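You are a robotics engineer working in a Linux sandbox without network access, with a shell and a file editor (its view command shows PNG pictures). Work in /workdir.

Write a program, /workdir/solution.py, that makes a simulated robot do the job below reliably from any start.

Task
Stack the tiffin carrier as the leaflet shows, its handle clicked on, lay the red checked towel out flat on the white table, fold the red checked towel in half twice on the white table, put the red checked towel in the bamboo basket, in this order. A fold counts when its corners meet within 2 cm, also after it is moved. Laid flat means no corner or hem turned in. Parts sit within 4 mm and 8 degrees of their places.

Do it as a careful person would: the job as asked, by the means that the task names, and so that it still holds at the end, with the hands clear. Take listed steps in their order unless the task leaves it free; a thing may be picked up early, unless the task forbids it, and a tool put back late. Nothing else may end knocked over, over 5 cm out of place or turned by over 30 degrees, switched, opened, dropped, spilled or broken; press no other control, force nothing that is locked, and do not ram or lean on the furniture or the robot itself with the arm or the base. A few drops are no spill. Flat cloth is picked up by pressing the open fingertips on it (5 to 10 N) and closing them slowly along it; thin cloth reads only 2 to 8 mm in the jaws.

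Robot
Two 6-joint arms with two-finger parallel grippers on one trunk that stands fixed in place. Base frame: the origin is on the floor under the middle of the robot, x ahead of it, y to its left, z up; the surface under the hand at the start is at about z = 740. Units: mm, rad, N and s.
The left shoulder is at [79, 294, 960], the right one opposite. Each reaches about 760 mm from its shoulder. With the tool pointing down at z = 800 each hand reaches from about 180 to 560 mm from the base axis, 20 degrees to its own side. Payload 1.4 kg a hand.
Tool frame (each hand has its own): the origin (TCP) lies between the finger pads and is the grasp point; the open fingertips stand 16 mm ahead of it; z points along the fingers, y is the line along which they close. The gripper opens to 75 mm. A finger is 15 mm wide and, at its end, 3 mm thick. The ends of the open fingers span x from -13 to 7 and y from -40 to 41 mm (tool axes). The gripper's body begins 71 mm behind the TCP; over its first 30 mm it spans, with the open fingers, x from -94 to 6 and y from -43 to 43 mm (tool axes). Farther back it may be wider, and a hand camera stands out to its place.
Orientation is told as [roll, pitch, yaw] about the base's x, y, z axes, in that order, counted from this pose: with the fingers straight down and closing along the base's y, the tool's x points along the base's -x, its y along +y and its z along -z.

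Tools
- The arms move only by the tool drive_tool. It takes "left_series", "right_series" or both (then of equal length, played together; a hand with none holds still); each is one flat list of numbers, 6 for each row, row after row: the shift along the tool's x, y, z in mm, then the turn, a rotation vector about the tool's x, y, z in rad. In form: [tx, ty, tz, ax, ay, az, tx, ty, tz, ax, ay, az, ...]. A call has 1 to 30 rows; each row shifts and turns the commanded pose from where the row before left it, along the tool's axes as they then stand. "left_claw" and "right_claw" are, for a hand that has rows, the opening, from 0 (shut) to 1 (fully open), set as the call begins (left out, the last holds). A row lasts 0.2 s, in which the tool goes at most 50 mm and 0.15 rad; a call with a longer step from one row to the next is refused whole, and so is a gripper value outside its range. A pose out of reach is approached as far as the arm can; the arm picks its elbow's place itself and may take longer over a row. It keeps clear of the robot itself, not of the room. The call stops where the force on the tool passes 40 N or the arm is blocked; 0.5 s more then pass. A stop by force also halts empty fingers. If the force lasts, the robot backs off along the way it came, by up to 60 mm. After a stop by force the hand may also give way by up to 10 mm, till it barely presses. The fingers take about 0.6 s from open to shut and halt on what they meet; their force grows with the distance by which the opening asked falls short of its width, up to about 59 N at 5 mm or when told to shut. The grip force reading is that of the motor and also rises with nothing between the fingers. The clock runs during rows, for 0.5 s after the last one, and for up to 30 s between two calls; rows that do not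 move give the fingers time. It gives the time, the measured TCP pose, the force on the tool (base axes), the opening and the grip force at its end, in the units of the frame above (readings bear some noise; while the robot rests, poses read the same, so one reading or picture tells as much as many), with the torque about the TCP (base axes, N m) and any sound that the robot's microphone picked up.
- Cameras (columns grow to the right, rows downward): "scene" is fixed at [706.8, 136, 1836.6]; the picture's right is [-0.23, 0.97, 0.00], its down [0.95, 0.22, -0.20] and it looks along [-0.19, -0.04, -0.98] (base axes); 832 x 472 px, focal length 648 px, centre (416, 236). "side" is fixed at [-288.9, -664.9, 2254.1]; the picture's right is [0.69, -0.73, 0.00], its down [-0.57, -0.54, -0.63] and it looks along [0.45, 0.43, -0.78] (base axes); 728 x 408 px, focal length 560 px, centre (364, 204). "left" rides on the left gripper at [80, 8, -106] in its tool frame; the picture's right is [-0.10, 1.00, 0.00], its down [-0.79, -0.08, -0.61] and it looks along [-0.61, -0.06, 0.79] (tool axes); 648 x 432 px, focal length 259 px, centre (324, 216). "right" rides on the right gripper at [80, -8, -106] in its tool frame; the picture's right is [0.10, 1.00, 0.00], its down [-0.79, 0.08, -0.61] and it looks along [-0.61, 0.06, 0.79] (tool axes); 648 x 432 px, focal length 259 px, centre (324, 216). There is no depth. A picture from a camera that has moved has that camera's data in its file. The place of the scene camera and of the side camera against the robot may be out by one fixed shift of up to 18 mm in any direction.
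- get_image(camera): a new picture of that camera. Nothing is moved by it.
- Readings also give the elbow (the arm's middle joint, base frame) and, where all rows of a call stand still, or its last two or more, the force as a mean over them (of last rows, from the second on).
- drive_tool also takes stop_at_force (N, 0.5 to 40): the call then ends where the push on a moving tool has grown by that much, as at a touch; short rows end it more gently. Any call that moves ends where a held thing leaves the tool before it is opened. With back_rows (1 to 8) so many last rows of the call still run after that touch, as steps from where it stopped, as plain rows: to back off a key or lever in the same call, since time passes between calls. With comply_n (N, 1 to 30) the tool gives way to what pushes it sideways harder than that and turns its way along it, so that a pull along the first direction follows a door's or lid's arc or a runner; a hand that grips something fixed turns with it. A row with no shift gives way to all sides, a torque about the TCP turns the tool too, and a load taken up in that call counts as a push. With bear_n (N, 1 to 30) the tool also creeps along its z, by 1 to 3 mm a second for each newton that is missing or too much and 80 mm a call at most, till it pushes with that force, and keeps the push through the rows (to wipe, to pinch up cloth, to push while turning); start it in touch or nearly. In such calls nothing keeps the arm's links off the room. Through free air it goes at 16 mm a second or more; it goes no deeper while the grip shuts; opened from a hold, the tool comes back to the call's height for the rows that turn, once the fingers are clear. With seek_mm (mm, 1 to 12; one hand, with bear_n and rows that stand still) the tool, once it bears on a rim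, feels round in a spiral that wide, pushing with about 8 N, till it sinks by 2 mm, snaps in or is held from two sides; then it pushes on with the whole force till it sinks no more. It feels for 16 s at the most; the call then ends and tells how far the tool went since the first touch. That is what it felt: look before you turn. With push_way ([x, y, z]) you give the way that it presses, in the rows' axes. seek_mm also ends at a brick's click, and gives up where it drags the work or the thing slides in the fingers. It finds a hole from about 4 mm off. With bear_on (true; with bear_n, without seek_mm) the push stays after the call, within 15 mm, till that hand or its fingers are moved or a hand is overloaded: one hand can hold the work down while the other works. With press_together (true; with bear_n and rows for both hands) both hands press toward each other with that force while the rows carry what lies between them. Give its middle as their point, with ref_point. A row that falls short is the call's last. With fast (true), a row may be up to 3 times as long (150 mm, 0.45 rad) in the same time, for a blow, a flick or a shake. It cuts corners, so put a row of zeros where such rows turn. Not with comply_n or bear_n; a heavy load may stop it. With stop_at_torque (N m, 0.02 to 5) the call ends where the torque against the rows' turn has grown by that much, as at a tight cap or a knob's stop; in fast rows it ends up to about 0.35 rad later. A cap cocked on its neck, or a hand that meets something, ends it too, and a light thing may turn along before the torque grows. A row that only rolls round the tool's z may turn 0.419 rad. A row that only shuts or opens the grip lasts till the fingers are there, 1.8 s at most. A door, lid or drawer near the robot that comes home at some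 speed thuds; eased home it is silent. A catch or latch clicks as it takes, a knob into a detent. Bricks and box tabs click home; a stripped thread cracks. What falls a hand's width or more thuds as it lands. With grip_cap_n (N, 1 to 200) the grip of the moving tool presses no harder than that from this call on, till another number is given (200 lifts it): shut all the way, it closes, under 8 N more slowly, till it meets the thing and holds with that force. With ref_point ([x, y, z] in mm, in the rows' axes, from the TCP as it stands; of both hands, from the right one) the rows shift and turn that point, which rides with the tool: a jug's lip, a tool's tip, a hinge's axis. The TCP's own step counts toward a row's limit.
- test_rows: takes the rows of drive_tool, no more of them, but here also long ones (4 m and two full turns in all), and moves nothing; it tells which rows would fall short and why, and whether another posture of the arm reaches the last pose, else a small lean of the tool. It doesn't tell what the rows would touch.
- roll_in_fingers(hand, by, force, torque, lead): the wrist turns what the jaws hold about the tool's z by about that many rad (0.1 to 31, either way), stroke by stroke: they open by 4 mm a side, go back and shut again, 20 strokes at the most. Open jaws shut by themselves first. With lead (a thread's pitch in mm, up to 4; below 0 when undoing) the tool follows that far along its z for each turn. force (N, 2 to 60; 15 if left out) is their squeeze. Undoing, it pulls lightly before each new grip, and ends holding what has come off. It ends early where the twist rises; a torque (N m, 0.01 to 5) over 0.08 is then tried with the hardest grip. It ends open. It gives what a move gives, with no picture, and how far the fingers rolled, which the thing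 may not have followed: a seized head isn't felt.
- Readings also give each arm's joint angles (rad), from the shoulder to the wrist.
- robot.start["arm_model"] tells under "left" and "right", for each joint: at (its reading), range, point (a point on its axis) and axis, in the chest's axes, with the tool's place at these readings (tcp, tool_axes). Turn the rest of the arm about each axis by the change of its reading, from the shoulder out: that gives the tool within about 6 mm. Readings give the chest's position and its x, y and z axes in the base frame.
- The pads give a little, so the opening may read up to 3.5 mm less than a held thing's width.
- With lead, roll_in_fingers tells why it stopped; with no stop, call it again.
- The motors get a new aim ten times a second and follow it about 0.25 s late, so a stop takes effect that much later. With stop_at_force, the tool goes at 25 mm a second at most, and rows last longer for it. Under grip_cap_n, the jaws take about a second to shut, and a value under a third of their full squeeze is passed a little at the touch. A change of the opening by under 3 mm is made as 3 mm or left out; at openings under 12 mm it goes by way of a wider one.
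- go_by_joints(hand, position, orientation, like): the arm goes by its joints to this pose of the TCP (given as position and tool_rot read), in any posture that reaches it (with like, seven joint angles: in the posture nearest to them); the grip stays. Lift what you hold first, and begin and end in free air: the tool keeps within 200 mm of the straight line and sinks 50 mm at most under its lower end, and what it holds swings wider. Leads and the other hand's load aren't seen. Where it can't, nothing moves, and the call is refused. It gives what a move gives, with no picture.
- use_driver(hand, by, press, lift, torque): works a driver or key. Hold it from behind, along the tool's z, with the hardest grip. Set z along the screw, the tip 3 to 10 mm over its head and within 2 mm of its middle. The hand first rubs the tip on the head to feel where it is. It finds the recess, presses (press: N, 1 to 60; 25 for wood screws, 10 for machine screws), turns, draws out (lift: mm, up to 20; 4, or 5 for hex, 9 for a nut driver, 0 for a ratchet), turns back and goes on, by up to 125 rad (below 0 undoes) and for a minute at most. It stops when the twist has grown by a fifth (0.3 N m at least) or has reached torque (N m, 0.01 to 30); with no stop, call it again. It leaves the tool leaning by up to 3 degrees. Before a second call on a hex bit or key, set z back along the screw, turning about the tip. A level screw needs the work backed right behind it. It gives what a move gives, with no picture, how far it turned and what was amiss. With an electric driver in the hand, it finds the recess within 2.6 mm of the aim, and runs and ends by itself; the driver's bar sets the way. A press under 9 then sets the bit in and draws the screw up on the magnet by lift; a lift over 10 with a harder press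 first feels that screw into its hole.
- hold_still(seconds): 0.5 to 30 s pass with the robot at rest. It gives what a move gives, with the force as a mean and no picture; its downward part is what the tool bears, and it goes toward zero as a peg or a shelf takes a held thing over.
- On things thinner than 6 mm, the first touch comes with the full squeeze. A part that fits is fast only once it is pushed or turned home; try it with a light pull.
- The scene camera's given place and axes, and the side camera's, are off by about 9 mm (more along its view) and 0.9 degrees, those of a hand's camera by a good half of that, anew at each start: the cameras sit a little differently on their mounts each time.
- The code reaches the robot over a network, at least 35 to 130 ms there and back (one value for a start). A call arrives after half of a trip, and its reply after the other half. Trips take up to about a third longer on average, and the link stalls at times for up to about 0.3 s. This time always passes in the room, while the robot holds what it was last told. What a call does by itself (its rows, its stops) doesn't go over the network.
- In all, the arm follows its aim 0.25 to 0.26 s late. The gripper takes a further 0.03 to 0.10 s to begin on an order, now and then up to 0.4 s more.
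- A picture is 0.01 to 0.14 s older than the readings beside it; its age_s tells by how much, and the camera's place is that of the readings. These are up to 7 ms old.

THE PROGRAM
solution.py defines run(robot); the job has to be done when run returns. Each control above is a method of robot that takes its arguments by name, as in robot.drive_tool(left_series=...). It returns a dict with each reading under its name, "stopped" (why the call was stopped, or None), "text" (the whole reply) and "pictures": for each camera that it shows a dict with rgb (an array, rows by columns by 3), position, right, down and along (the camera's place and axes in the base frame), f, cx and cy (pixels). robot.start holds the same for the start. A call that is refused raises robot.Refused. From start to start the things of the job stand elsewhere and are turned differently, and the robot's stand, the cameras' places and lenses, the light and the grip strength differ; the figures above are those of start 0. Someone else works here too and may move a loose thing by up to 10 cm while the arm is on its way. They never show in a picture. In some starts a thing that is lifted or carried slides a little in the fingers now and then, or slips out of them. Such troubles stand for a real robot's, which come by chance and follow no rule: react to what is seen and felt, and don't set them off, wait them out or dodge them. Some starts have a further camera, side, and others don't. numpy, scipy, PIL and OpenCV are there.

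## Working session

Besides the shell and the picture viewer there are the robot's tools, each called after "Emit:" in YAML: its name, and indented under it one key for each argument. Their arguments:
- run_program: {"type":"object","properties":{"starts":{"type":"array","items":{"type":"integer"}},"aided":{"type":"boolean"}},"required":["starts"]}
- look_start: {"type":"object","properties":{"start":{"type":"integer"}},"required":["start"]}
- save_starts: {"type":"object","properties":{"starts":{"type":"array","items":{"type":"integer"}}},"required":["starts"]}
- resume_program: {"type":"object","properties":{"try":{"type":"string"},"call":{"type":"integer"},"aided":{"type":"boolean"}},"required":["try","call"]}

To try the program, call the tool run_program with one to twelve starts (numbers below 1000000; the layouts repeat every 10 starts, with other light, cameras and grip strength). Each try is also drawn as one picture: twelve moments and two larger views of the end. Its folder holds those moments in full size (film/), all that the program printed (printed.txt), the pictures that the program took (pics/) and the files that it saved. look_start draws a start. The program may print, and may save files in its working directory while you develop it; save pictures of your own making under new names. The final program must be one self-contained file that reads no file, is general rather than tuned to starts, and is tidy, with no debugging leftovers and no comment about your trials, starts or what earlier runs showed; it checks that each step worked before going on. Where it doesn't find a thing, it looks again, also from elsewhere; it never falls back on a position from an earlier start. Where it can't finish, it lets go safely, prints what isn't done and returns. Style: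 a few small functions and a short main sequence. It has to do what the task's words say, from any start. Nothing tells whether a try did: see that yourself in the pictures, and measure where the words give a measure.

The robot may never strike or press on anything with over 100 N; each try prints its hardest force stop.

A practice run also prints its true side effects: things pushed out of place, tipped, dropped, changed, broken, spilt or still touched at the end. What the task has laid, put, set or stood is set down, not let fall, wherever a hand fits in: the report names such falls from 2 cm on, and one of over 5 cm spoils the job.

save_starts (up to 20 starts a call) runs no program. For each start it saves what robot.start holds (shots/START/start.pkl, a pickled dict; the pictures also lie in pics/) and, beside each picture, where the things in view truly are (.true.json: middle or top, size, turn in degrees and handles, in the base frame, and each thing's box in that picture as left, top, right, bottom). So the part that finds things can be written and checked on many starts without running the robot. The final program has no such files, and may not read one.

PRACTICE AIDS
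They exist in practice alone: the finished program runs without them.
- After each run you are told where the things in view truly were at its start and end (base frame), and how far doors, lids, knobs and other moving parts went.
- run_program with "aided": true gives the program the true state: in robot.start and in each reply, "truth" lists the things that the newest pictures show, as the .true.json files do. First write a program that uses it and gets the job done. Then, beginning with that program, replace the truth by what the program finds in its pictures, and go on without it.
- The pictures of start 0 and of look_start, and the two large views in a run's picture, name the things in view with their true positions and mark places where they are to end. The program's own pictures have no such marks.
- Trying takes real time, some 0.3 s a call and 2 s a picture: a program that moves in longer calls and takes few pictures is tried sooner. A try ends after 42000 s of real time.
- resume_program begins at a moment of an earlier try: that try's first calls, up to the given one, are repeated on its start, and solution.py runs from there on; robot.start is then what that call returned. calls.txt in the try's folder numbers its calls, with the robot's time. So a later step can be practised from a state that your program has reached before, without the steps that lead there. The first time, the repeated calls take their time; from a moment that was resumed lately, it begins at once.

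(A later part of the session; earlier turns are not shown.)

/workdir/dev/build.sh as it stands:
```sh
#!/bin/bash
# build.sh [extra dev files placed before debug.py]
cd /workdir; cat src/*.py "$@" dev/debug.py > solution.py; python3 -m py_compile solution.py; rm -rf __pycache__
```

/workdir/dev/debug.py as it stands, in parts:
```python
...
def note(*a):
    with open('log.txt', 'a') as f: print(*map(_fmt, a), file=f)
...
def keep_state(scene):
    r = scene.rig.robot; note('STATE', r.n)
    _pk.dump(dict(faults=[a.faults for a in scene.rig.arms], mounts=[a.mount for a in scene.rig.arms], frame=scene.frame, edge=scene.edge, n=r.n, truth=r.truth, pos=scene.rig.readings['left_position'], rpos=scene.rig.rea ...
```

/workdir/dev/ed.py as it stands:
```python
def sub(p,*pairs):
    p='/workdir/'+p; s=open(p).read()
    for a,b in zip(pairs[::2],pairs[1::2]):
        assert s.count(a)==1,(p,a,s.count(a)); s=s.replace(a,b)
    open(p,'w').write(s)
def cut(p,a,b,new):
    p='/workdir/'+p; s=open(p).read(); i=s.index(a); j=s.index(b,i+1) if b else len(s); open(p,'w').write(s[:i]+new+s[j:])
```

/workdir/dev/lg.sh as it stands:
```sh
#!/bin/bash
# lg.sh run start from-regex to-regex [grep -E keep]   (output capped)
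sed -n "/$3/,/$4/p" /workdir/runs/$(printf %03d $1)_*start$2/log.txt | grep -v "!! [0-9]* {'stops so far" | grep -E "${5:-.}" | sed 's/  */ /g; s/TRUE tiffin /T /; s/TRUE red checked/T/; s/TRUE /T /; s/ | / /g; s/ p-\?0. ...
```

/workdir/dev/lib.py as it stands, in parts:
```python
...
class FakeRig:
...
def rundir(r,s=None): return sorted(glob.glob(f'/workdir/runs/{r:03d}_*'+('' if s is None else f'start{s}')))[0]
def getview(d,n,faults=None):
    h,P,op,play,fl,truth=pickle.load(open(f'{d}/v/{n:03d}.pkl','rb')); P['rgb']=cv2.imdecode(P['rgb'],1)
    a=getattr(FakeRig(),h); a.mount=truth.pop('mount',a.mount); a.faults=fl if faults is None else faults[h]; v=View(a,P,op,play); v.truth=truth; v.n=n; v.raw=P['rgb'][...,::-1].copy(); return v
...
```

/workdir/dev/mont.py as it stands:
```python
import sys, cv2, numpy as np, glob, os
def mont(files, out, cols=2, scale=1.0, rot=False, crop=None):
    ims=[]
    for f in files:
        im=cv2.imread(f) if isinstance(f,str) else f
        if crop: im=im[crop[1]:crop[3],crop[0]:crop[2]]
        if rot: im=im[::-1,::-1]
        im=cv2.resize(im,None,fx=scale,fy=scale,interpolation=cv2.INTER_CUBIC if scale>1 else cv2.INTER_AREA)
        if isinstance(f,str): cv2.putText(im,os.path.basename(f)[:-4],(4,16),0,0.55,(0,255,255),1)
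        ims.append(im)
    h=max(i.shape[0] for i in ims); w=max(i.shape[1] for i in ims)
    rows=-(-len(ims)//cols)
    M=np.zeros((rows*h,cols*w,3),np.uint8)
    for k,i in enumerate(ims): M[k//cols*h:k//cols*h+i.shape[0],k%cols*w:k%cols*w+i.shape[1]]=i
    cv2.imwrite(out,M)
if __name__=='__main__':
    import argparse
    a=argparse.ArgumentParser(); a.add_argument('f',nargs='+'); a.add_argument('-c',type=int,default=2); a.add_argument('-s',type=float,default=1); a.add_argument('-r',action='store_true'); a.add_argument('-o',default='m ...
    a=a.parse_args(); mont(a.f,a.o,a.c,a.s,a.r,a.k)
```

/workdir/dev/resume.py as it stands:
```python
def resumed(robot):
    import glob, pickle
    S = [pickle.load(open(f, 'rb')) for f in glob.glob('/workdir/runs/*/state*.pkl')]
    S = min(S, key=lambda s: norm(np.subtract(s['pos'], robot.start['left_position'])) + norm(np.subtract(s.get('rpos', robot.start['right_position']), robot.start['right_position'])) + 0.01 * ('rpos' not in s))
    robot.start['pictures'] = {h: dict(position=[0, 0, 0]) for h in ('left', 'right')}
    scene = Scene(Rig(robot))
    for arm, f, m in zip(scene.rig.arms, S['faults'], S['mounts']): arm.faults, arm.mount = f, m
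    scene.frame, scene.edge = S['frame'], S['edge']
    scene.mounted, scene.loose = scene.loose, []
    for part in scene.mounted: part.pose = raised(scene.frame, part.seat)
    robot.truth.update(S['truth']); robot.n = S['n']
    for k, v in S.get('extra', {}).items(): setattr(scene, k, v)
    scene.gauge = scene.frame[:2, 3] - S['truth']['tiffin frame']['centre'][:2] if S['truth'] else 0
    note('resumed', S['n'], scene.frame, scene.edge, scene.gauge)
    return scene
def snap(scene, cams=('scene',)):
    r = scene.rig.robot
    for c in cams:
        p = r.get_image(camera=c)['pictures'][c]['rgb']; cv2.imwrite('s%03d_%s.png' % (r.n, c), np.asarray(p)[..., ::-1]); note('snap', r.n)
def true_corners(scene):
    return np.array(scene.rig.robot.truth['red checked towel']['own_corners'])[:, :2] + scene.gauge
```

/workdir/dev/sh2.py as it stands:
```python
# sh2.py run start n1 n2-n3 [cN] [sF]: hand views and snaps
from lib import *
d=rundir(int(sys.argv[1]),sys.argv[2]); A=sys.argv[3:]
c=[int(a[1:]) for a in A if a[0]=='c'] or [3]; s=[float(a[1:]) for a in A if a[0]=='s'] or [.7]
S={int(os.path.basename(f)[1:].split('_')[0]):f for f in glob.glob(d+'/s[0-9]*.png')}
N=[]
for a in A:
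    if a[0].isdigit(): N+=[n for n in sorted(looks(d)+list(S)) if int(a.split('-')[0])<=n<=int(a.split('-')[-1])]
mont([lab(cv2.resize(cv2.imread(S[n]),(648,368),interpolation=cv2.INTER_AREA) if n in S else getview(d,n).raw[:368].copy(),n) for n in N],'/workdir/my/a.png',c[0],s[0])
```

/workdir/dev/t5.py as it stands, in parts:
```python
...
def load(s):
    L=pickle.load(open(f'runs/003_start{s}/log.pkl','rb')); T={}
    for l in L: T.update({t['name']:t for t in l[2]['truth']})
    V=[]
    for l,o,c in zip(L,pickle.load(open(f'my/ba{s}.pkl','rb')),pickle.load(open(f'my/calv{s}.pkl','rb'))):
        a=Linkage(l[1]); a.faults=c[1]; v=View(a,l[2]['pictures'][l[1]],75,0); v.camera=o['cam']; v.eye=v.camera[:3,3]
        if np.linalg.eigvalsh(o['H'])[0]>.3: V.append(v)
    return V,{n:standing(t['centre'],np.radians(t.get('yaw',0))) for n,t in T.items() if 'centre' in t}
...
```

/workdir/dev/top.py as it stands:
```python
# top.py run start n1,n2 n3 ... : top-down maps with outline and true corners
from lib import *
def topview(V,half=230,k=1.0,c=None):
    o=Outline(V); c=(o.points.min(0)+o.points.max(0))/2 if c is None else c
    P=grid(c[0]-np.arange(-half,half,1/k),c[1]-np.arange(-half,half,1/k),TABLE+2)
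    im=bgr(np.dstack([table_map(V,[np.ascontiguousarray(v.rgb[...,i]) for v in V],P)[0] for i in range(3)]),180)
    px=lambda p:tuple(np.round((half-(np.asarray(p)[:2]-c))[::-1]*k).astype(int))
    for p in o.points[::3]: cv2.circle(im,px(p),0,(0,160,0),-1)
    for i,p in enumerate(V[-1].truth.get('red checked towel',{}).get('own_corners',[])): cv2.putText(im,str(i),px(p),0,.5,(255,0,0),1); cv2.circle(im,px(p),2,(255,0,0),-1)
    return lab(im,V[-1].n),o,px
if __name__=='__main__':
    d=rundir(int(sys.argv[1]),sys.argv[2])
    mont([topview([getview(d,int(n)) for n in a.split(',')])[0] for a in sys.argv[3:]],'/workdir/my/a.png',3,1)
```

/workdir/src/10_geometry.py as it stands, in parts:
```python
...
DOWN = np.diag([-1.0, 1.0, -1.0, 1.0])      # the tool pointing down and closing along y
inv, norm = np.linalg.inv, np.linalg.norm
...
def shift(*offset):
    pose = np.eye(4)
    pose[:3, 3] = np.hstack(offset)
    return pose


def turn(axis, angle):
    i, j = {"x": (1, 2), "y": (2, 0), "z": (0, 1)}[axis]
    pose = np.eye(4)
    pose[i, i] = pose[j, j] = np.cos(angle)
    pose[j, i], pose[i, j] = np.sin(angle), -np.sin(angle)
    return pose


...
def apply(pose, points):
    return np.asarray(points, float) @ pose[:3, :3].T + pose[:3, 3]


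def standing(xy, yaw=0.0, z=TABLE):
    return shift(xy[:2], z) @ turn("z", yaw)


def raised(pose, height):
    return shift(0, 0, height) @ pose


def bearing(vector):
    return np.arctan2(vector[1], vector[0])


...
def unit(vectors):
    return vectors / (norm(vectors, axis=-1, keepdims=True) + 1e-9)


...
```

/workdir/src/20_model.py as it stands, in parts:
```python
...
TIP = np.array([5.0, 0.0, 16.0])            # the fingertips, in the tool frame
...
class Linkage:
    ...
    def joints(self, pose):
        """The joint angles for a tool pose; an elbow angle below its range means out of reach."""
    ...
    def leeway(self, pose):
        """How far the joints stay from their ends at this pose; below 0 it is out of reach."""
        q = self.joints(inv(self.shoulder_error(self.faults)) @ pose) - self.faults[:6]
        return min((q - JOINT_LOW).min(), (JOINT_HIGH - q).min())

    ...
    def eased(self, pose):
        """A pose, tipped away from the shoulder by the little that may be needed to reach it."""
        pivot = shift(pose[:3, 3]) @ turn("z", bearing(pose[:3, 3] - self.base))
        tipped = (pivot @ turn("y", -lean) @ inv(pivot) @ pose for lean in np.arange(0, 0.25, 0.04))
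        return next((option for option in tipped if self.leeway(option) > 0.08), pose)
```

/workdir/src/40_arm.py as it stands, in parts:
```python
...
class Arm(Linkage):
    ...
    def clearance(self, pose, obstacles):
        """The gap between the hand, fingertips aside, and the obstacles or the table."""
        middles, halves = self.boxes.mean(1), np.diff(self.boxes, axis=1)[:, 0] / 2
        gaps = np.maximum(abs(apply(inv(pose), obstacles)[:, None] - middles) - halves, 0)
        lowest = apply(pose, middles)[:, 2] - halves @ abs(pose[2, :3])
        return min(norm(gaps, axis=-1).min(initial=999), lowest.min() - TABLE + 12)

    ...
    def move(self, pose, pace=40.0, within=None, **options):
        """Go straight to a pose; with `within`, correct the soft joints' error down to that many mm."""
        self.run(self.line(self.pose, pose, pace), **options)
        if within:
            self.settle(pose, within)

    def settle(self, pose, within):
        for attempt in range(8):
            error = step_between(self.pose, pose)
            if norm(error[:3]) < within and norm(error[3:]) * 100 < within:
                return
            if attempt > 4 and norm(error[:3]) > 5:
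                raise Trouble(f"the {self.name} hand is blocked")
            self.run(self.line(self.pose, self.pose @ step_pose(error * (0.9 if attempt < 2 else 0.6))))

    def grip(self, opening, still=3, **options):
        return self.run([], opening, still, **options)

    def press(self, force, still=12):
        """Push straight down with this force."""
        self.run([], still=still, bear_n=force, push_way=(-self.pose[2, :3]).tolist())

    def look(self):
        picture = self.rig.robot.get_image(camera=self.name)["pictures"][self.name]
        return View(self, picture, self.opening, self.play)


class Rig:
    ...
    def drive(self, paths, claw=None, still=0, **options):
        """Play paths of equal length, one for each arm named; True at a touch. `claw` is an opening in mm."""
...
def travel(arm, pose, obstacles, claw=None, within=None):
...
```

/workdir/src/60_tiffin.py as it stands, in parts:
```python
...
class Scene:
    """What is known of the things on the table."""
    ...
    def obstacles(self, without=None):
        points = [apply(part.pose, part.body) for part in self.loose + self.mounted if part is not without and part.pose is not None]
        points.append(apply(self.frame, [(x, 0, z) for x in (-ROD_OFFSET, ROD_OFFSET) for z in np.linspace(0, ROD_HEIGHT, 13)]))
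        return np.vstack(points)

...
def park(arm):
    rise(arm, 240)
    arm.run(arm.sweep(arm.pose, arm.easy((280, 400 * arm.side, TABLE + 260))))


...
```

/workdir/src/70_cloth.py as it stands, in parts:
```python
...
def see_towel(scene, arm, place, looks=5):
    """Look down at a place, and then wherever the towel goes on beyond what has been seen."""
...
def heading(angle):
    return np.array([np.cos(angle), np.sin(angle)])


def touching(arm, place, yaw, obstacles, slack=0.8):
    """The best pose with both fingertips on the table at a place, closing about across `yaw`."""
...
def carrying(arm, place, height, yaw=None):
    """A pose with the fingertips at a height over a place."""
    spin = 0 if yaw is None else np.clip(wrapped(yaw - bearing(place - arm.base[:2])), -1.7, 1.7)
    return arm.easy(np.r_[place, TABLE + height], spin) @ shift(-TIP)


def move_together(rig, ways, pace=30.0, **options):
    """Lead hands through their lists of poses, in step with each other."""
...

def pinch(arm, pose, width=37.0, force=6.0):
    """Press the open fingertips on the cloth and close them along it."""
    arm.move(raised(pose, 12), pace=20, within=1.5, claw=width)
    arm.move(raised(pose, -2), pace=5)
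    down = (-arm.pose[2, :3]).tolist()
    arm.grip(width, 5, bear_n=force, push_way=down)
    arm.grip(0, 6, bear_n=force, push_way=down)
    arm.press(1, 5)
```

View /workdir/my/a.png

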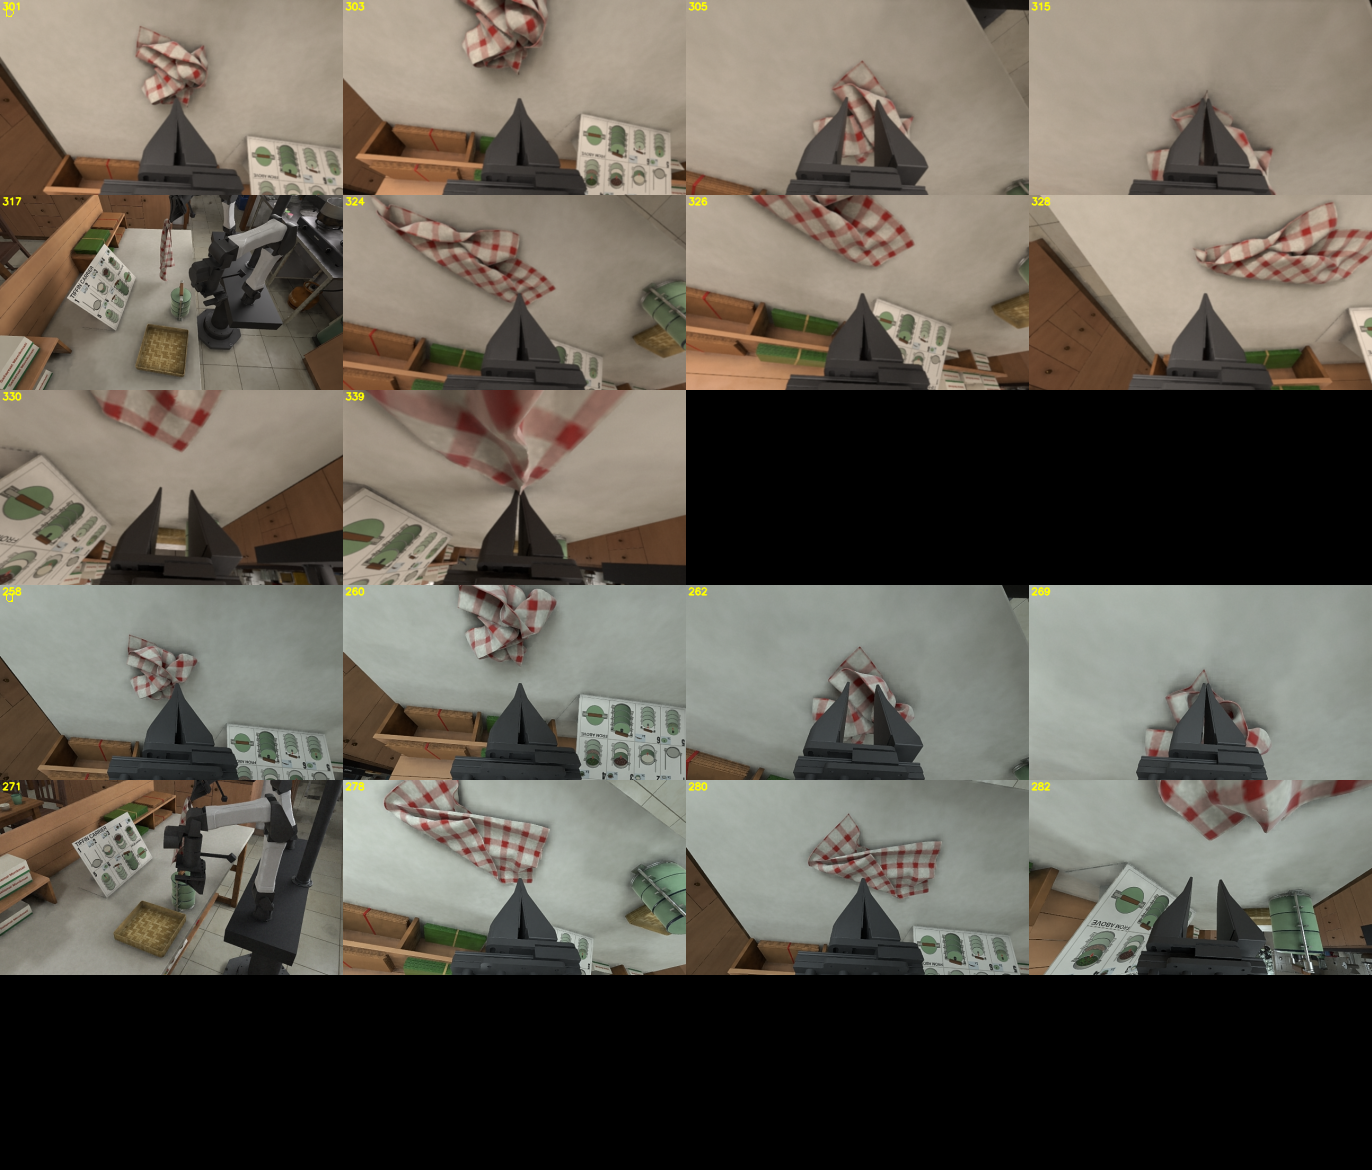

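```bash
cd /workdir/dev && python3 - <<'E'
from ed import *
sub('src/40_arm.py','if attempt > 4 and norm(error[:3]) > 5:','if attempt > 4 and norm(error[:3]) > 8:')
cut('src/70_cloth.py','def pinch',None,'''def pinch(arm, pose, width=30.0, force=5.0):
    """Press the open fingertips on the cloth and close them along it."""
    arm.move(raised(pose, 12), pace=20, within=3, claw=width)
    arm.move(raised(pose, 4), pace=5, within=1.5)
    arm.press(force, 6)
    arm.grip(0, 5)


''')
E
cat > x3.py <<'E'
def run(robot):
    scene = resumed(robot); rig = scene.rig; left, right = rig.arms; obs = scene.obstacles(); e = scene.edge[0, 3]
    o = see_towel(scene, right, np.array([e + 120, -220.]), 1)
    T = true_corners(scene); poses = {}
    for arm, k, d in ((right, 2, (-1, 0)), (left, 1, (-.7, .7))):
        A = o.points[norm(o.points - T[k] - np.multiply(d, 6), axis=1).argmin()]
        inward = unit(o.cells[(o.mask > 0) & (norm(o.cells[..., :2] - A, axis=-1) < 30), :2].mean(0) - A)
        note('A', A, T[k], inward)
        poses[arm] = pose = touching(arm, A + 16 * inward, bearing(inward), obs)
        travel(arm, raised(pose, 60), obs, claw=30); arm.look()
        pinch(arm, pose); arm.look()
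    yc, half = -100, 138
    def at(x, h): return {arm: carrying(arm, np.array([x, yc + half * arm.side]), h, -0.6 * arm.side) for arm in rig.arms}
    def go(*steps, **k): move_together(rig, {arm: [s[arm] for s in steps] for arm in rig.arms}, **k)
    go({arm: raised(poses[arm], 100) for arm in rig.arms}, at(e + 170, 340), still=3)
    snap(scene, ('scene', 'side')[:1]); left.look(); right.look()
    go(at(e + 340, 320), pace=20, still=4)
    snap(scene)
    go(at(e + 290, 275), at(e + 170, 150), at(e + 60, 25), at(e + 45, 5), pace=20, still=2)
    left.look(); right.look()
    rig.drive({left: [], right: []}, 36, 4)
    left.look(); right.look()
    go({arm: raised(arm.pose, 70) for arm in rig.arms}, pace=15)
    left.look(); right.look()
    park(left)
    o = see_towel(scene, right, np.array([e + 170, yc]))
    keep_state(scene)
E
cd ..; dev/build.sh dev/resume.py dev/x3.py
```

```text
(no output)
```

Emit:
resume_program:
  try: "014_start29"
  call: 280
  aided: true

```text
start 29: the program ran to its end; ended at 389 s after 45 calls; force stops 0; side effects: none; picture: runs/015_start29/film.png
truly, at the start (base frame, mm): tiffin frame middle [420.0, 250.0, 831.0], turned -90.0 degrees; rice tier middle [441.0, -83.0, 766.0], turned 21.0 degrees; rendang tier middle [404.0, 87.0, 766.0], turned 93.0 degrees; green bean tier middle [560.0, 250.0, 766.0], turned -90.0 degrees; tiffin lid middle [610.0, -94.0, 753.0], turned -95.0 degrees; tiffin handle middle [571.0, 71.0, 749.0], turned -92.0 degrees; red checked towel middle [569.0, -303.0, 762.0], its own corners [[670.0, -248.0, 750.0], [600.0, -325.0, 741.0], [478.0, -380.0, 741.0], [575.0, -252.0, 776.0]], 21% lying open; white table top [737.0, 240.0, 740.0], turned -90.0 degrees;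 towel basket top [465.0, 463.0, 744.0], turned -88.0 degrees; bamboo basket middle [465.0, 463.0, 757.0], turned -88.0 degrees
truly, at the end (base frame, mm): tiffin frame middle [419.0, 250.0, 831.0], turned -90.0 degrees; rice tier middle [419.0, 250.0, 770.0], turned -90.0 degrees; rendang tier middle [418.0, 249.0, 816.0], turned -91.0 degrees; green bean tier middle [418.0, 251.0, 862.0], turned -90.0 degrees; tiffin lid middle [420.0, 251.0, 895.0], turned -82.0 degrees; tiffin handle middle [419.0, 250.0, 923.0], turned -90.0 degrees; red checked towel middle [457.0, -78.0, 748.0], its own corners [[456.0, 137.0, 741.0], [391.0, 20.0, 741.0], [354.0, -251.0, 743.0], [639.0, -142.0, 745.0]], 60% lying open; white table top [737.0, 240.0, 740.0], turned -90.0 degrees; towel basket top [465.0, 463.0, 744.0], turned -88.0 degrees; bamboo basket middle [465.0, 463.0, 757.0], turned -88.0 degrees
```

```bash
cd /workdir && W=130 CAP=6000 dev/lg.sh 15 29 "^A" real "^ *\.|^A|^towel|!!|look|towel|snap" | grep -v " n1 "; cd dev; python3 sh2.py 15 29 284-999 c4 s0.53
```

```text
A [408.0,-313.5] [406.6,-313.4] [1.0,0.0]
 . 283 r t337 n4 <424.3 -309.7 806.4 y2.8 p-0.5 r0.1> F [-2.3,-1.1,1.2] op 30.00
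 look 284 right
 . 285 r t338 n3 <424.0 -311.8 751.3 y2.7> F [-0.7,-0.1,1.2] op 30.00
 . 286 r t339 n2 <422.6 -313.7 744.0 y2.6 p0.2 r-0.0> F [-3.5,1.2,1.0] op 30.00
 . 289 r t343 n6 <424.3 -313.7 740.1 y2.6 p0.2 r-0.0> F [-1.3,1.0,3.9] op 30.00 bear_n=5.0
 T towel ([[587,-48,741],[469,-101,741],[402,-314,741],[522,-250,758]],0.41,775)
 . 290 r t349 n5 <424.8 -314.0 740.1 y2.8 p0.1 r-0.0> F [0.6,0.0,5.8] op 2.70
 T towel ([[587,-48,741],[469,-101,741],[404,-316,751],[521,-250,759]],0.4,775)
 look 291 right
A [471.0,-82.5] [473.6,-100.4] [0.2,-1.0]
 . 292 l t353 n17 <479.4 -95.1 804.1 y-74.8 p-27.8 r0.1> F [-6.1,5.7,0.6] op 30.30
 look 293
 . 294 l t354 n3 <473.6 -98.8 753.2 y-76.5 p-27.2 r0.0> F [4.7,-2.2,-0.9] op 30.30
 . 295 l t355 n2 <474.9 -100.5 743.6 y-76.6 p-28.0 r0.3> F [0.7,-2.0,2.0] op 30.30
 T towel ([[587,-48,741],[471,-102,740],[404,-316,751],[521,-250,759]],0.4,775)
 T towel ([[587,-48,741],[470,-101,741],[404,-316,751],[521,-250,759]],0.4,775)
 . 298 l t359 n6 <476.8 -101.0 743.1 y-76.0 p-28.2 r0.2> F [-2.6,2.1,3.0] op 30.30 bear_n=5.0
 T towel ([[587,-48,741],[472,-103,740],[404,-316,751],[521,-250,759]],0.4,775)
 . 299 l t361 n5 <479.4 -102.6 743.0 y-76.2 p-29.0 r0.9> F [0.5,-0.6,4.2] op 1.80
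 T towel ([[577,-40,741],[472,-107,740],[404,-316,751],[521,-248,756]],0.39,775)
 look 300
 . 301 l t365 n17 <497.9 33.2 1068.1 y-36.4 p-37.6 r3.3> F [0.5,0.1,1.3] op 1.80
 . 301 r t365 n17 <494.5 -238.9 1070.1 y36.5 p-22.8 r-12.3> F [-0.9,0.3,-1.1] op 2.70
 T towel ([[415,40,946],[449,6,909],[474,-249,1074],[508,-157,788]],0.21,1083)
 T towel ([[413,42,947],[450,6,908],[474,-249,1074],[507,-158,788]],0.21,1083)
snap 302
 T towel ([[412,45,948],[446,4,910],[474,-249,1074],[515,-158,788]],0.21,1083)
 look 303
 T towel ([[412,46,948],[444,4,910],[474,-249,1074],[527,-156,789]],0.22,1083)
 look 304 right
 . 305 l t369 n13 <664.7 40.2 1059.2 y-47.9 p-63.3 r22.5> F [-0.3,-0.3,1.1] op 1.80
 . 305 r t369 n13 <664.7 -232.7 1059.0 y48.8 p-45.5 r-32.7> F [-0.9,-0.1,-1.7] op 2.70
 T towel ([[612,46,925],[620,11,901],[645,-242,1054],[697,-149,785]],0.21,1078)
 T towel ([[610,46,926],[618,11,902],[645,-242,1054],[699,-149,786]],0.22,1078)
snap 306
 . 307 l t374 n26 <379.5 39.6 747.9 y-34.0 p-0.6 r0.6> F [3.0,-0.2,3.3] op 1.80
 . 307 r t374 n26 <376.6 -242.9 742.6 y34.4 p-0.2 r-0.7> F [0.9,0.2,-0.3] op 2.40
 T towel ([[459,137,741],[398,26,740],[359,-253,753],[639,-143,745]],0.59,794)
 look 308
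 look 309 right
 . 310 l t376 n4 <377.5 40.0 745.1 y-33.8 p-0.5 r0.5> F [0.1,-0.5,0.6] op 35.70
 . 310 r t376 n4 <376.5 -242.3 742.6 y34.5 p-0.3 r-0.7> F [0.6,1.4,0.4] op 35.40
 T towel ([[451,134,741],[392,20,741],[354,-251,743],[639,-142,745]],0.59,791)
 look 311
 look 312 right
 . 313 l t378 n5 <374.9 40.6 808.3 y-33.8 p0.2 r0.5> F [1.0,-2.0,-1.9] op 35.70
 . 313 r t378 n5 <374.3 -242.6 809.7 y34.2 p0.2 r-0.5> F [-0.5,0.3,-0.5] op 35.40
 T towel ([[456,137,741],[391,20,741],[354,-251,743],[639,-142,745]],0.6,791)
 look 314
 look 315 right
 . 316 l t380 n8 <377.3 38.7 968.4 y-33.8 p-8.5 r-0.4> F [-0.7,0.4,-1.9] op 35.70
 . 317 l t383 n11 <276.8 397.3 982.1 y24.5 p-3.1 r-0.5> F [3.3,0.7,1.6] op 35.70
 . 318 r t385 n5 <449.7 -114.6 943.6 y24.9 p-8.7 r0.1> F [-5.0,-2.7,-1.3] op 0.00
 look 319 right
 . 320 r t386 n2 <392.3 -148.2 940.5 y23.0 p-2.9 r0.1> F [3.0,1.9,2.0] op 0.00
 look 321 right
 . 322 r t387 n3 <497.5 -72.1 928.9 y26.4 p-19.9 r0.2> F [-5.5,-2.9,-2.5] op 0.00
 look 323 right
 . 324 r t389 n6 <357.8 -237.1 940.5 y10.4 p2.4 r-0.3> F [3.7,1.7,2.0] op 0.00
 look 325 right
towel 319,321,323,325 641.53
```

View /workdir/my/a.png

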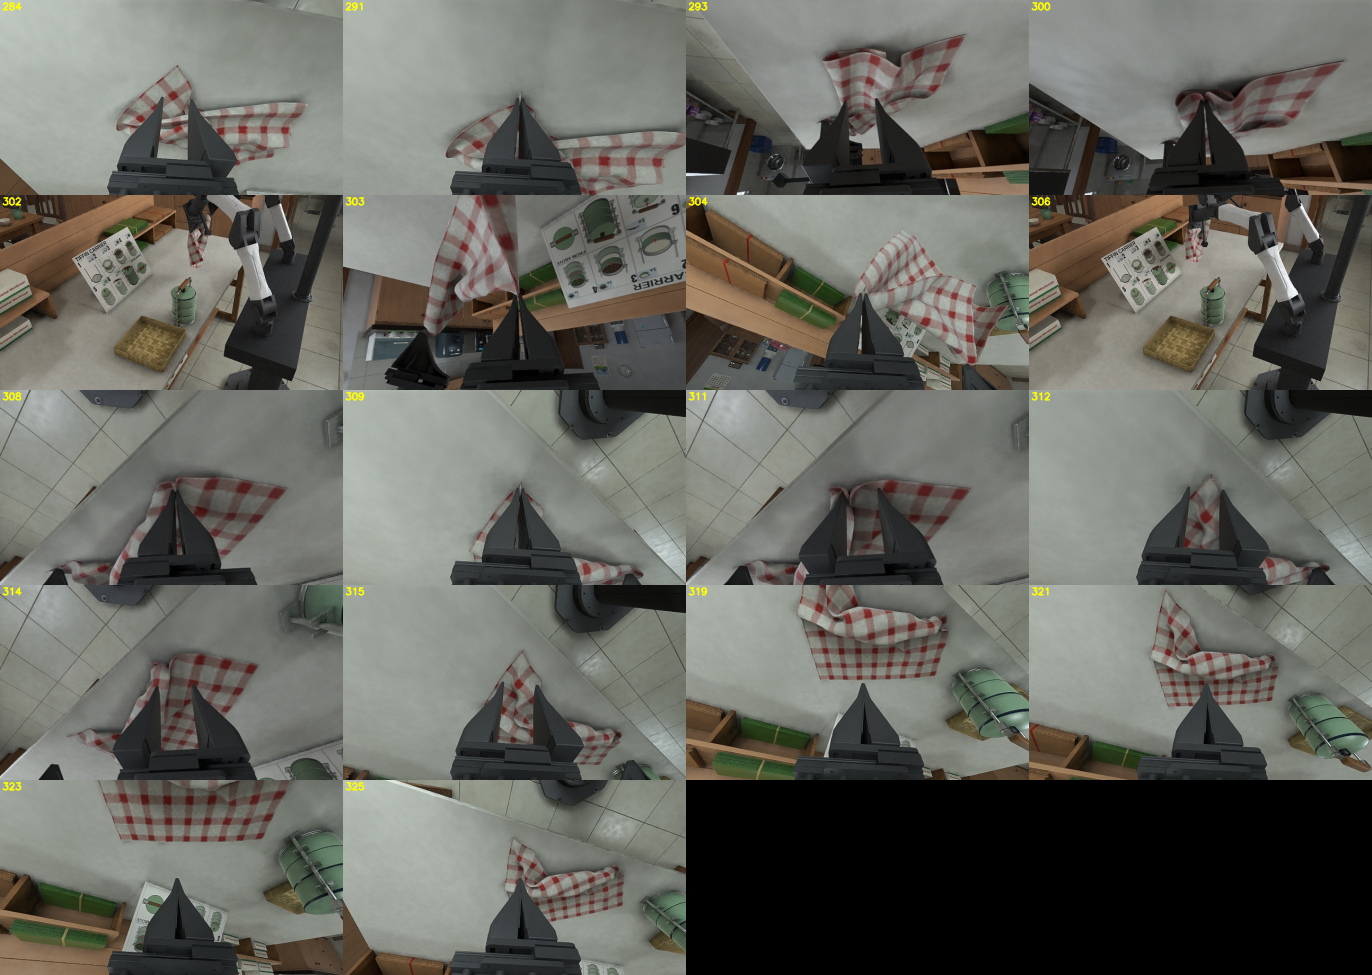

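```bash
cd /workdir/dev && grep "TRUE red" ../runs/013_start21/log.txt | sed -n '5,12p' | cut -c30-; python3 - <<'E'
from top import *
d=rundir(15,29); a=topview([getview(d,n) for n in (319,321,323,325)],250,1.2)[0]
d=rundir(13,21); b=topview([getview(d,n) for n in (324,326,328)],250,1.2)[0]
mont([a,b],'/workdir/my/a.png',2,1)
E
```

```text
([[626,-210,749],[569,-285,741],[440,-346,741],[552,-217,773]],0.2,807)
([[626,-210,749],[569,-285,741],[439,-346,741],[548,-219,773]],0.2,806)
([[626,-209,749],[569,-285,741],[442,-347,750],[546,-220,774]],0.19,805)
([[529,62,747],[491,17,872],[482,19,1136],[538,135,924]],09,1171)
([[529,65,748],[488,19,872],[482,19,1136],[536,136,924]],09,1171)
([[533,7,741],[501,-170,741],[487,-385,767],[452,-148,741]],0.39,778)
([[532,7,741],[501,-170,741],[487,-390,768],[452,-148,741]],0.39,779)
([[532,7,741],[501,-170,741],[494,-410,760],[452,-148,741]],0.39,779)
```

View /workdir/my/a.png

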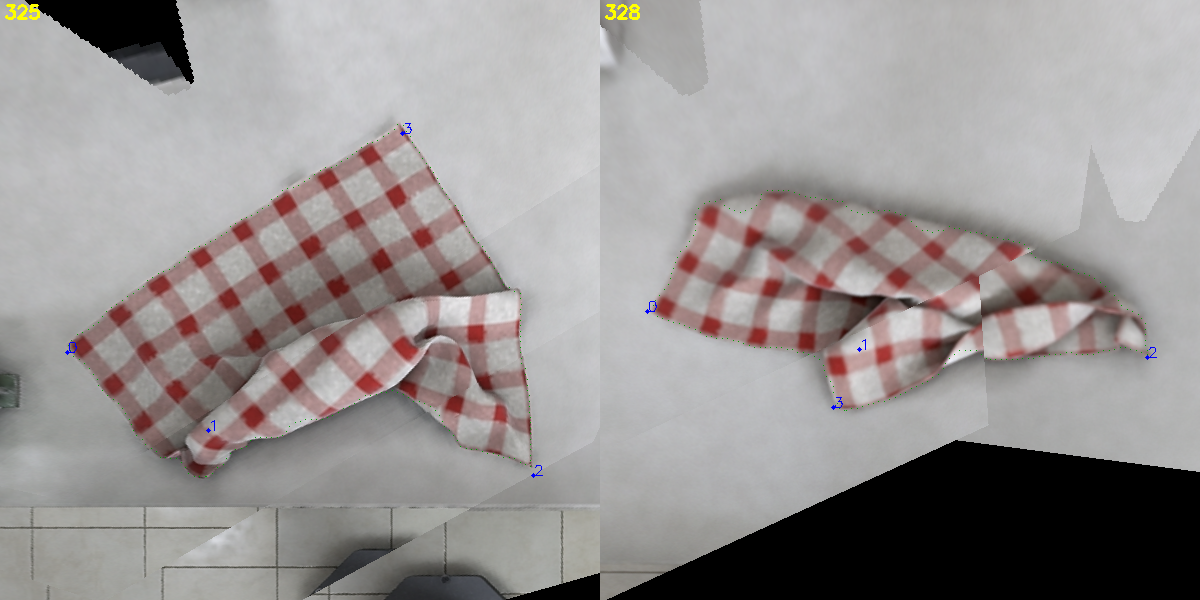

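```bash
cd /workdir/dev
cat >> resume.py <<'E'
def corner_pose(arm, corner, inward, obs, width=30, slack=1.3, margin=3):
    pose = touching(arm, corner + 18 * inward, bearing(inward), obs, slack)
    legs = [heading(bearing(inward) + a) for a in (-np.pi / 4, np.pi / 4)]
    place = corner + sum(leg * max(9, margin + (width / 2 + 1) * abs(leg @ pose[:2, 1])) for leg in legs)
    return shift(place - corner - 18 * inward, 0) @ pose
def true_corner(scene, o, k):
    T = true_corners(scene)
    A = o.points[norm(o.points - T[k] - 8 * unit(T[k] - T.mean(0)), axis=1).argmin()]
    inward = unit(o.cells[(o.mask > 0) & (norm(o.cells[..., :2] - A, axis=-1) < 40), :2].mean(0) - A)
    note('A', A, T[k], inward)
    return A, inward
def tip(pose): return apply(pose, TIP)
E
cat > x4.py <<'E'
def run(robot):
    scene = resumed(robot); rig = scene.rig; left, right = rig.arms; obs = scene.obstacles(); e = scene.edge[0, 3]
    def go(*steps, **k): move_together(rig, {arm: [s[arm] for s in steps] for arm in steps[0]}, **k)
    def at(x, h, half, yaw=0): return {arm: carrying(arm, np.array([x, yc + half * arm.side]), h, None) for arm in rig.arms}
    o = see_towel(scene, right, true_corners(scene)[3] - [40, 0], 1)
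    poses = {}; off = {}
    A, inward = true_corner(scene, o, 3)
    poses[right] = pose = corner_pose(right, A, inward, obs); off[right] = (tip(pose)[:2] - A) @ heading(bearing(inward) - np.pi / 4)
    travel(right, raised(pose, 60), obs, claw=30); pinch(right, pose)
    go({right: raised(pose, 15)}, {right: shift(-10, -140, 15) @ pose}, pace=20)
    snap(scene)
    o = see_towel(scene, left, true_corners(scene)[0], 1)
    A, inward = true_corner(scene, o, 0)
    poses[left] = pose = corner_pose(left, A, inward, obs); off[left] = (tip(pose)[:2] - A) @ heading(bearing(inward) + np.pi / 4)
    travel(left, raised(pose, 60), obs, claw=30); pinch(left, pose)
    yc, half = -70, (334 - off[left] - off[right]) / 2
    note('half', half, *off.values())
    go({arm: raised(arm.pose, 100) for arm in rig.arms}, at(e + 200, 360, half), still=3)
    snap(scene)
    go(at(e + 20, 345, half), pace=20, still=4)
    snap(scene)
    end = {arm: touching(arm, np.array([e + 345, yc + half * arm.side]), 0.3 * arm.side, obs) for arm in rig.arms}
    go(at(e + 70, 300, half), at(e + 200, 165, half), {arm: shift(-15, 0, 25) @ end[arm] for arm in rig.arms}, {arm: raised(end[arm], 4) for arm in rig.arms}, pace=20, still=2)
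    rig.drive({left: [], right: []}, 36, 4)
    go({arm: raised(arm.pose, 70) for arm in rig.arms}, pace=15)
    left.look(); right.look()
    park(left)
    o = see_towel(scene, right, np.array([e + 170, yc]))
    keep_state(scene)
E
cd ..; dev/build.sh dev/resume.py dev/x4.py
```

```text
(no output)
```

Emit:
resume_program:
  try: "015_start29"
  call: 325
  aided: true

```text
start 29: the program ran to its end; ended at 410 s after 13 calls; force stops 0; side effects: serbet is still touched; picture: runs/016_start29/film.png
truly, at the start (base frame, mm): tiffin frame middle [420.0, 250.0, 831.0], turned -90.0 degrees; rice tier middle [441.0, -83.0, 766.0], turned 21.0 degrees; rendang tier middle [404.0, 87.0, 766.0], turned 93.0 degrees; green bean tier middle [560.0, 250.0, 766.0], turned -90.0 degrees; tiffin lid middle [610.0, -94.0, 753.0], turned -95.0 degrees; tiffin handle middle [571.0, 71.0, 749.0], turned -92.0 degrees; red checked towel middle [569.0, -303.0, 762.0], its own corners [[670.0, -248.0, 750.0], [600.0, -325.0, 741.0], [478.0, -380.0, 741.0], [575.0, -252.0, 776.0]], 21% lying open; white table top [737.0, 240.0, 740.0], turned -90.0 degrees; towel basket top [465.0, 463.0, 744.0], turned -88.0 degrees; bamboo basket middle [465.0, 463.0, 757.0], turned -88.0 degrees
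truly, at the end (base frame, mm): tiffin frame middle [419.0, 250.0, 831.0], turned -90.0 degrees; rice tier middle [419.0, 250.0, 770.0], turned -90.0 degrees; rendang tier middle [418.0, 249.0, 816.0], turned -91.0 degrees; green bean tier middle [418.0, 251.0, 862.0], turned -90.0 degrees; tiffin lid middle [420.0, 251.0, 895.0], turned -82.0 degrees; tiffin handle middle [419.0, 250.0, 923.0], turned -90.0 degrees; red checked towel middle [486.0, -126.0, 747.0], its own corners [[609.0, 48.0, 741.0], [407.0, 18.0, 741.0], [332.0, -241.0, 745.0], [624.0, -286.0, 742.0]], 67% lying open; white table top [737.0, 240.0, 740.0], turned -90.0 degrees; towel basket top [465.0, 463.0, 744.0], turned -88.0 degrees; leaflet middle [857.0, 178.0, 873.0], turned -91.0 degrees; bamboo basket middle [465.0, 463.0, 757.0], turned -88.0 degrees
 ~~~~~~^^^^^^^^^^^^^^^^^^^^^^^^^^^^^^^^^^^^^^
  File "solution.py", line 592, in travel
    raise Trouble(f"the {arm.name} hand finds no free way")
<run_path>.Trouble: the left hand finds no free way
```

```bash
cd /workdir && W=130 CAP=1500 dev/lg.sh 16 29 "snap" real | head -8; cd dev; cat > t31.py <<'E'
from lib import *
rig=FakeRig(); a=rig.right
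print('min lean by distance (rows) and spin (cols); margins .08/.7')
for r in range(260,721,30):
    row=[]
    for spin in (0,.3,.6,.9,1.2,1.57,1.9):
        ok=[l for l in np.arange(-.7,.95,.05) for p in [standing((60+r,-300),spin)@turn('y',-l)@DOWN@shift(-TIP)] if a.leeway(p)>.08 and a.joints(p)[2]>.7 and a.clearance(p,np.zeros((0,3)))>14]
        row.append('%5.2f..%4.2f'%(ok[0],ok[-1]) if ok else '     -     ')
    print(r,*row)
E
python3 t31.py
```

```text
snap 336
 . 337 l t410 n9 <523.2 84.6 924.8 y-23.8 p-23.1 r-0.1> F [-6.2,4.0,-1.7] op 0.00
 look 338
towel 338 642.69
A [613.5,48.0] [613.6,48.6] [-0.7,-0.7]
Traceback (most recent call last):
 File "solution.py", line 1532, in run
 try: _run(_Spy(robot))
min lean by distance (rows) and spin (cols); margins .08/.7
260 -0.65..0.70 -0.65..0.75 -0.65..0.80 -0.65..0.80 -0.65..0.80 -0.65..0.70 -0.65..0.30
290 -0.65..0.80 -0.65..0.80 -0.65..0.80 -0.65..0.80 -0.65..0.80 -0.65..0.75 -0.65..0.35
320 -0.55..0.80 -0.55..0.80 -0.65..0.80 -0.65..0.80 -0.65..0.80 -0.65..0.80 -0.65..0.35
350 -0.45..0.80 -0.45..0.80 -0.55..0.80 -0.65..0.80 -0.65..0.80 -0.65..0.80 -0.65..0.35
380 -0.35..0.80 -0.35..0.80 -0.45..0.80 -0.55..0.80 -0.65..0.80 -0.65..0.80 -0.65..0.35
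410 -0.25..0.80 -0.25..0.80 -0.30..0.80 -0.45..0.80 -0.65..0.80 -0.65..0.80 -0.65..0.35
440 -0.10..0.80 -0.10..0.80 -0.15..0.80 -0.25..0.80 -0.45..0.80 -0.65..0.80 -0.65..0.35
470  0.00..0.80  0.00..0.80  0.00..0.80 -0.10..0.80 -0.25..0.80 -0.65..0.80 -0.65..0.35
500  0.15..0.80  0.15..0.80  0.10..0.80  0.10..0.80  0.00..0.80 -0.40..0.75 -0.65..0.40
530  0.25..0.80  0.25..0.80  0.25..0.80  0.25..0.80  0.30..0.80      -      -0.65..0.05
560  0.35..0.80  0.35..0.80  0.40..0.80  0.45..0.80  0.75..0.80      -           -     
590  0.50..0.80  0.50..0.80  0.55..0.80  0.65..0.80      -           -           -     
620  0.60..0.80  0.60..0.80  0.70..0.80      -           -           -           -     
650  0.70..0.80  0.75..0.80      -           -           -           -           -     
680      -           -           -           -           -           -           -     
710      -           -           -           -           -           -           -     
```

```bash
cd /workdir/dev; cat >> lib.py <<'E'
def scene_of(r,s,name='state*.pkl'):
    S=pickle.load(open(sorted(glob.glob(rundir(r,s)+'/'+name))[-1],'rb')); scene=Scene(FakeRig())
    for arm,f,m in zip(scene.rig.arms,S['faults'],S['mounts']): arm.faults,arm.mount=f,m
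    scene.frame,scene.edge=S['frame'],S['edge']; scene.mounted,scene.loose=scene.loose,[]
    for part in scene.mounted: part.pose=raised(scene.frame,part.seat)
    return scene
E
cat > t32.py <<'E'
from lib import *
exec(open('resume.py').read())
sc=scene_of(15,29); a=sc.rig.left; obs=sc.obstacles()
p=corner_pose(a,np.array([613.5,48]),unit(np.array([-.7,-.7])),obs); print(p,a.joints(p),a.leeway(p),a.leeway(raised(p,60)),a.clearance(p,obs),a.faults[:6])
E
python3 t32.py
```

```text
[[ -0.62  -0.47   0.63 595.96]
 [ -0.33   0.88   0.33  27.12]
 [ -0.72   0.    -0.7  754.73]
 [  0.     0.     0.     1.  ]] [-0.6   1.33  0.69  0.67  0.69  0.92] 0.23134913133981638 0.12619918402037722 16.22607161044118 [ 0.    0.    0.   -0.04  0.01  0.03]
```

```bash
cd /workdir/dev; python3 - <<'E'
from ed import *
s=open('x4.py').read()
i=s.index("    o = see_towel(scene, right, true_corners(scene)[3]"); j=s.index("    o = see_towel(scene, left")
s=s[:i]+"    poses = {}; off = {right: 15}\n"+s[j:]
s=s.replace("travel(left, raised(pose, 60), obs","note(pose, left.leeway(pose), left.leeway(raised(pose, 60)), left.clearance(pose, obs)); travel(left, left.eased(raised(pose, 60)), obs").replace("raised(arm.pose, 100)","carrying(arm, tip(arm.pose)[:2] - [30, 0], 100)").replace("raised(arm.pose, 70)","arm.eased(raised(arm.pose, 70))")
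open('x4.py','w').write(s)
sub('dev/resume.py',"S = [pickle.load(open(f, 'rb')) for f in glob.glob('/workdir/runs/*/state*.pkl')]","import os; S = [pickle.load(open(f, 'rb')) for f in glob.glob('/workdir/runs/*_%s/state*.pkl' % os.getcwd().split('_')[-1])]",
"robot.truth.update(S['truth']); robot.n = S['n']","robot.truth = {**S['truth'], **robot.truth}; robot.n = globals().get('CALL', S['n'])")
E
echo "CALL = 336" >> x4.py; cd ..; dev/build.sh dev/resume.py dev/x4.py
```

```text
(no output)
```

Emit:
resume_program:
  try: "016_start29"
  call: 336
  aided: true

```text
start 29: the program ran to its end; ended at 453 s after 31 calls; force stops 0; side effects: none; picture: runs/017_start29/film.png
truly, at the start (base frame, mm): tiffin frame middle [420.0, 250.0, 831.0], turned -90.0 degrees; rice tier middle [441.0, -83.0, 766.0], turned 21.0 degrees; rendang tier middle [404.0, 87.0, 766.0], turned 93.0 degrees; green bean tier middle [560.0, 250.0, 766.0], turned -90.0 degrees; tiffin lid middle [610.0, -94.0, 753.0], turned -95.0 degrees; tiffin handle middle [571.0, 71.0, 749.0], turned -92.0 degrees; red checked towel middle [569.0, -303.0, 762.0], its own corners [[670.0, -248.0, 750.0], [600.0, -325.0, 741.0], [478.0, -380.0, 741.0], [575.0, -252.0, 776.0]], 21% lying open; white table top [737.0, 240.0, 740.0], turned -90.0 degrees; towel basket top [465.0, 463.0, 744.0], turned -88.0 degrees; bamboo basket middle [465.0, 463.0, 757.0], turned -88.0 degrees
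truly, at the end (base frame, mm): tiffin frame middle [419.0, 250.0, 831.0], turned -90.0 degrees; rice tier middle [419.0, 250.0, 770.0], turned -90.0 degrees; rendang tier middle [418.0, 249.0, 816.0], turned -91.0 degrees; green bean tier middle [418.0, 251.0, 862.0], turned -90.0 degrees; tiffin lid middle [420.0, 251.0, 895.0], turned -82.0 degrees; tiffin handle middle [419.0, 250.0, 923.0], turned -90.0 degrees; red checked towel middle [488.0, -126.0, 746.0], its own corners [[615.0, 46.0, 744.0], [406.0, 18.0, 741.0], [332.0, -241.0, 745.0], [627.0, -287.0, 743.0]], 66% lying open; white table top [737.0, 240.0, 740.0], turned -90.0 degrees; towel basket top [465.0, 463.0, 744.0], turned -88.0 degrees; bamboo basket middle [465.0, 463.0, 757.0], turned -88.0 degrees
```

```bash
cd /workdir && W=130 CAP=2000 dev/lg.sh 16 29 "^A" snap;  W=130 CAP=3000 dev/lg.sh 17 29 "^A" snap; cd dev;  python3 sh2.py 17 29 338-360 c3 s0.6
```

```text
A [646.5,-139.5] [643.6,-141.4] [-1.0,0.2]
 . 328 r t393 n6 <628.5 -133.8 801.0 y-12.6 p-32.1 r0.4> F [-7.2,-3.0,-0.6] op 30.00
 . 329 r t394 n3 <628.8 -133.2 754.6 y-12.8 p-32.5 r0.2> F [4.1,2.3,-0.7] op 30.00
 . 330 r t395 n1 <627.5 -133.7 751.4 y-13.0 p-32.2 r0.2> F [0.2,-0.4,0.4] op 30.00
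 . 331 r t396 n2 <626.7 -134.0 745.6 y-13.0 p-32.2 r0.2> F [0.2,0.9,0.7] op 30.00
 . 332 r t396 n1 <626.4 -134.5 742.9 y-12.8 p-31.8 r-0.2> F [-0.9,-1.0,0.7] op 30.00
 T towel ([[456,137,741],[391,20,741],[354,-251,743],[640,-142,743]],0.6,791)
 . 333 r t398 n6 <632.1 -132.9 742.2 y-13.3 p-33.0 r0.6> F [-1.7,-0.3,2.6] op 30.00 bear_n=5.0
 T towel ([[456,137,741],[391,20,741],[353,-251,743],[646,-140,743]],0.61,789)
 . 334 r t405 n5 <635.0 -133.3 741.8 y-13.2 p-33.8 r0.7> F [0.2,-0.1,4.2] op 0.60
 T towel ([[460,136,741],[391,20,741],[361,-258,742],[652,-129,742]],0.62,786)
 . 335 r t407 n9 <610.9 -273.9 742.0 y-12.5 p-30.6 r-0.7> F [-4.3,0.9,1.2] op 0.30
 T towel ([[609,48,741],[407,18,741],[332,-241,745],[625,-285,742]],0.67,782)
 T towel ([[609,48,741],[407,18,741],[332,-241,745],[624,-286,742]],0.67,782)
snap 336
A [613.5,48.0] [613.6,48.6] [-0.7,-0.7]
Traceback (most recent call last):
 File "solution.py", line 1532, in run
 try: _run(_Spy(robot))
 ~~~~^^^^^^^^^^^^^
 File "solution.py", line 1462, in run
 travel(left, raised(pose, 60), obs, claw=30); pinch(left, pose)
 ~~~~~~^^^^^^^^^^^^^^^^^^^^^^^^^^^^^^^^^^^^^^
 File "solution.py", line 592, in travel
 raise Trouble(f"the {arm.name} hand finds no free way")
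<run_path>.Trouble: the left hand finds no free way
real 51.65
A [612.0,49.5] [613.6,48.6] [-0.6,-0.8]
<597.7 27.1 754.7 y27.8 p-45.8 r0.0> 0.20 0.09 16.23
 . 339 l t412 n10 <608.9 28.1 808.9 y28.3 p-46.0 r-1.2> F [-3.0,2.6,0.7] op 30.00
 . 340 l t414 n3 <600.3 31.2 747.6 y27.0 p-45.1 r1.0> F [-3.7,2.1,0.6] op 30.00
 . 341 l t414 n1 <602.8 30.9 743.8 y27.6 p-45.7 r0.5> F [2.3,-2.3,-1.1] op 30.00
 . 342 l t415 n1 <606.7 28.1 756.8 y28.3 p-46.1 r-0.5> F [-0.9,1.8,-1.5] op 30.00
 . 343 l t416 n1 <601.8 31.6 746.4 y27.3 p-45.7 r0.8> F [4.2,-2.0,-0.4] op 30.00
 . 344 l t417 n1 <604.6 30.4 752.2 y27.3 p-46.0 r0.1> F [5.8,-4.7,-1.7] op 30.00
 . 345 l t418 n2 <606.1 29.6 750.1 y28.0 p-46.1 r-0.5> F [-6.2,5.1,1.0] op 30.00
 . 346 l t419 n1 <605.3 30.6 744.0 y28.0 p-45.9 r-0.2> F [3.5,-2.2,0.2] op 30.00
 . 347 l t421 n6 <610.3 28.7 743.3 y29.5 p-46.9 r-1.9> F [3.7,-3.9,2.9] op 30.00 bear_n=5.0
 T towel ([[614,46,741],[407,18,741],[332,-241,745],[624,-286,742]],0.67,781)
 . 348 l t422 n5 <611.4 29.2 743.2 y29.5 p-46.9 r-1.7> F [-1.7,1.8,2.4] op 0.00
 T towel ([[616,43,741],[406,18,741],[332,-241,745],[624,-286,742]],0.65,780)
half 150.59 15 17.83
 . 349 l t428 n23 <530.1 79.7 1083.6 y-25.1 p-43.4 r-0.3> F [-2.1,0.6,-1.6] op 0.00
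 . 349 r t428 n23 <528.9 -224.5 1098.7 y9.9 p-36.3 r-0.4> F [4.0,0.7,2.5] op 0.30
 T towel ([[615,46,744],[406,18,741],[332,-241,745],[627,-287,743]],0.66,780)
snap 350
```

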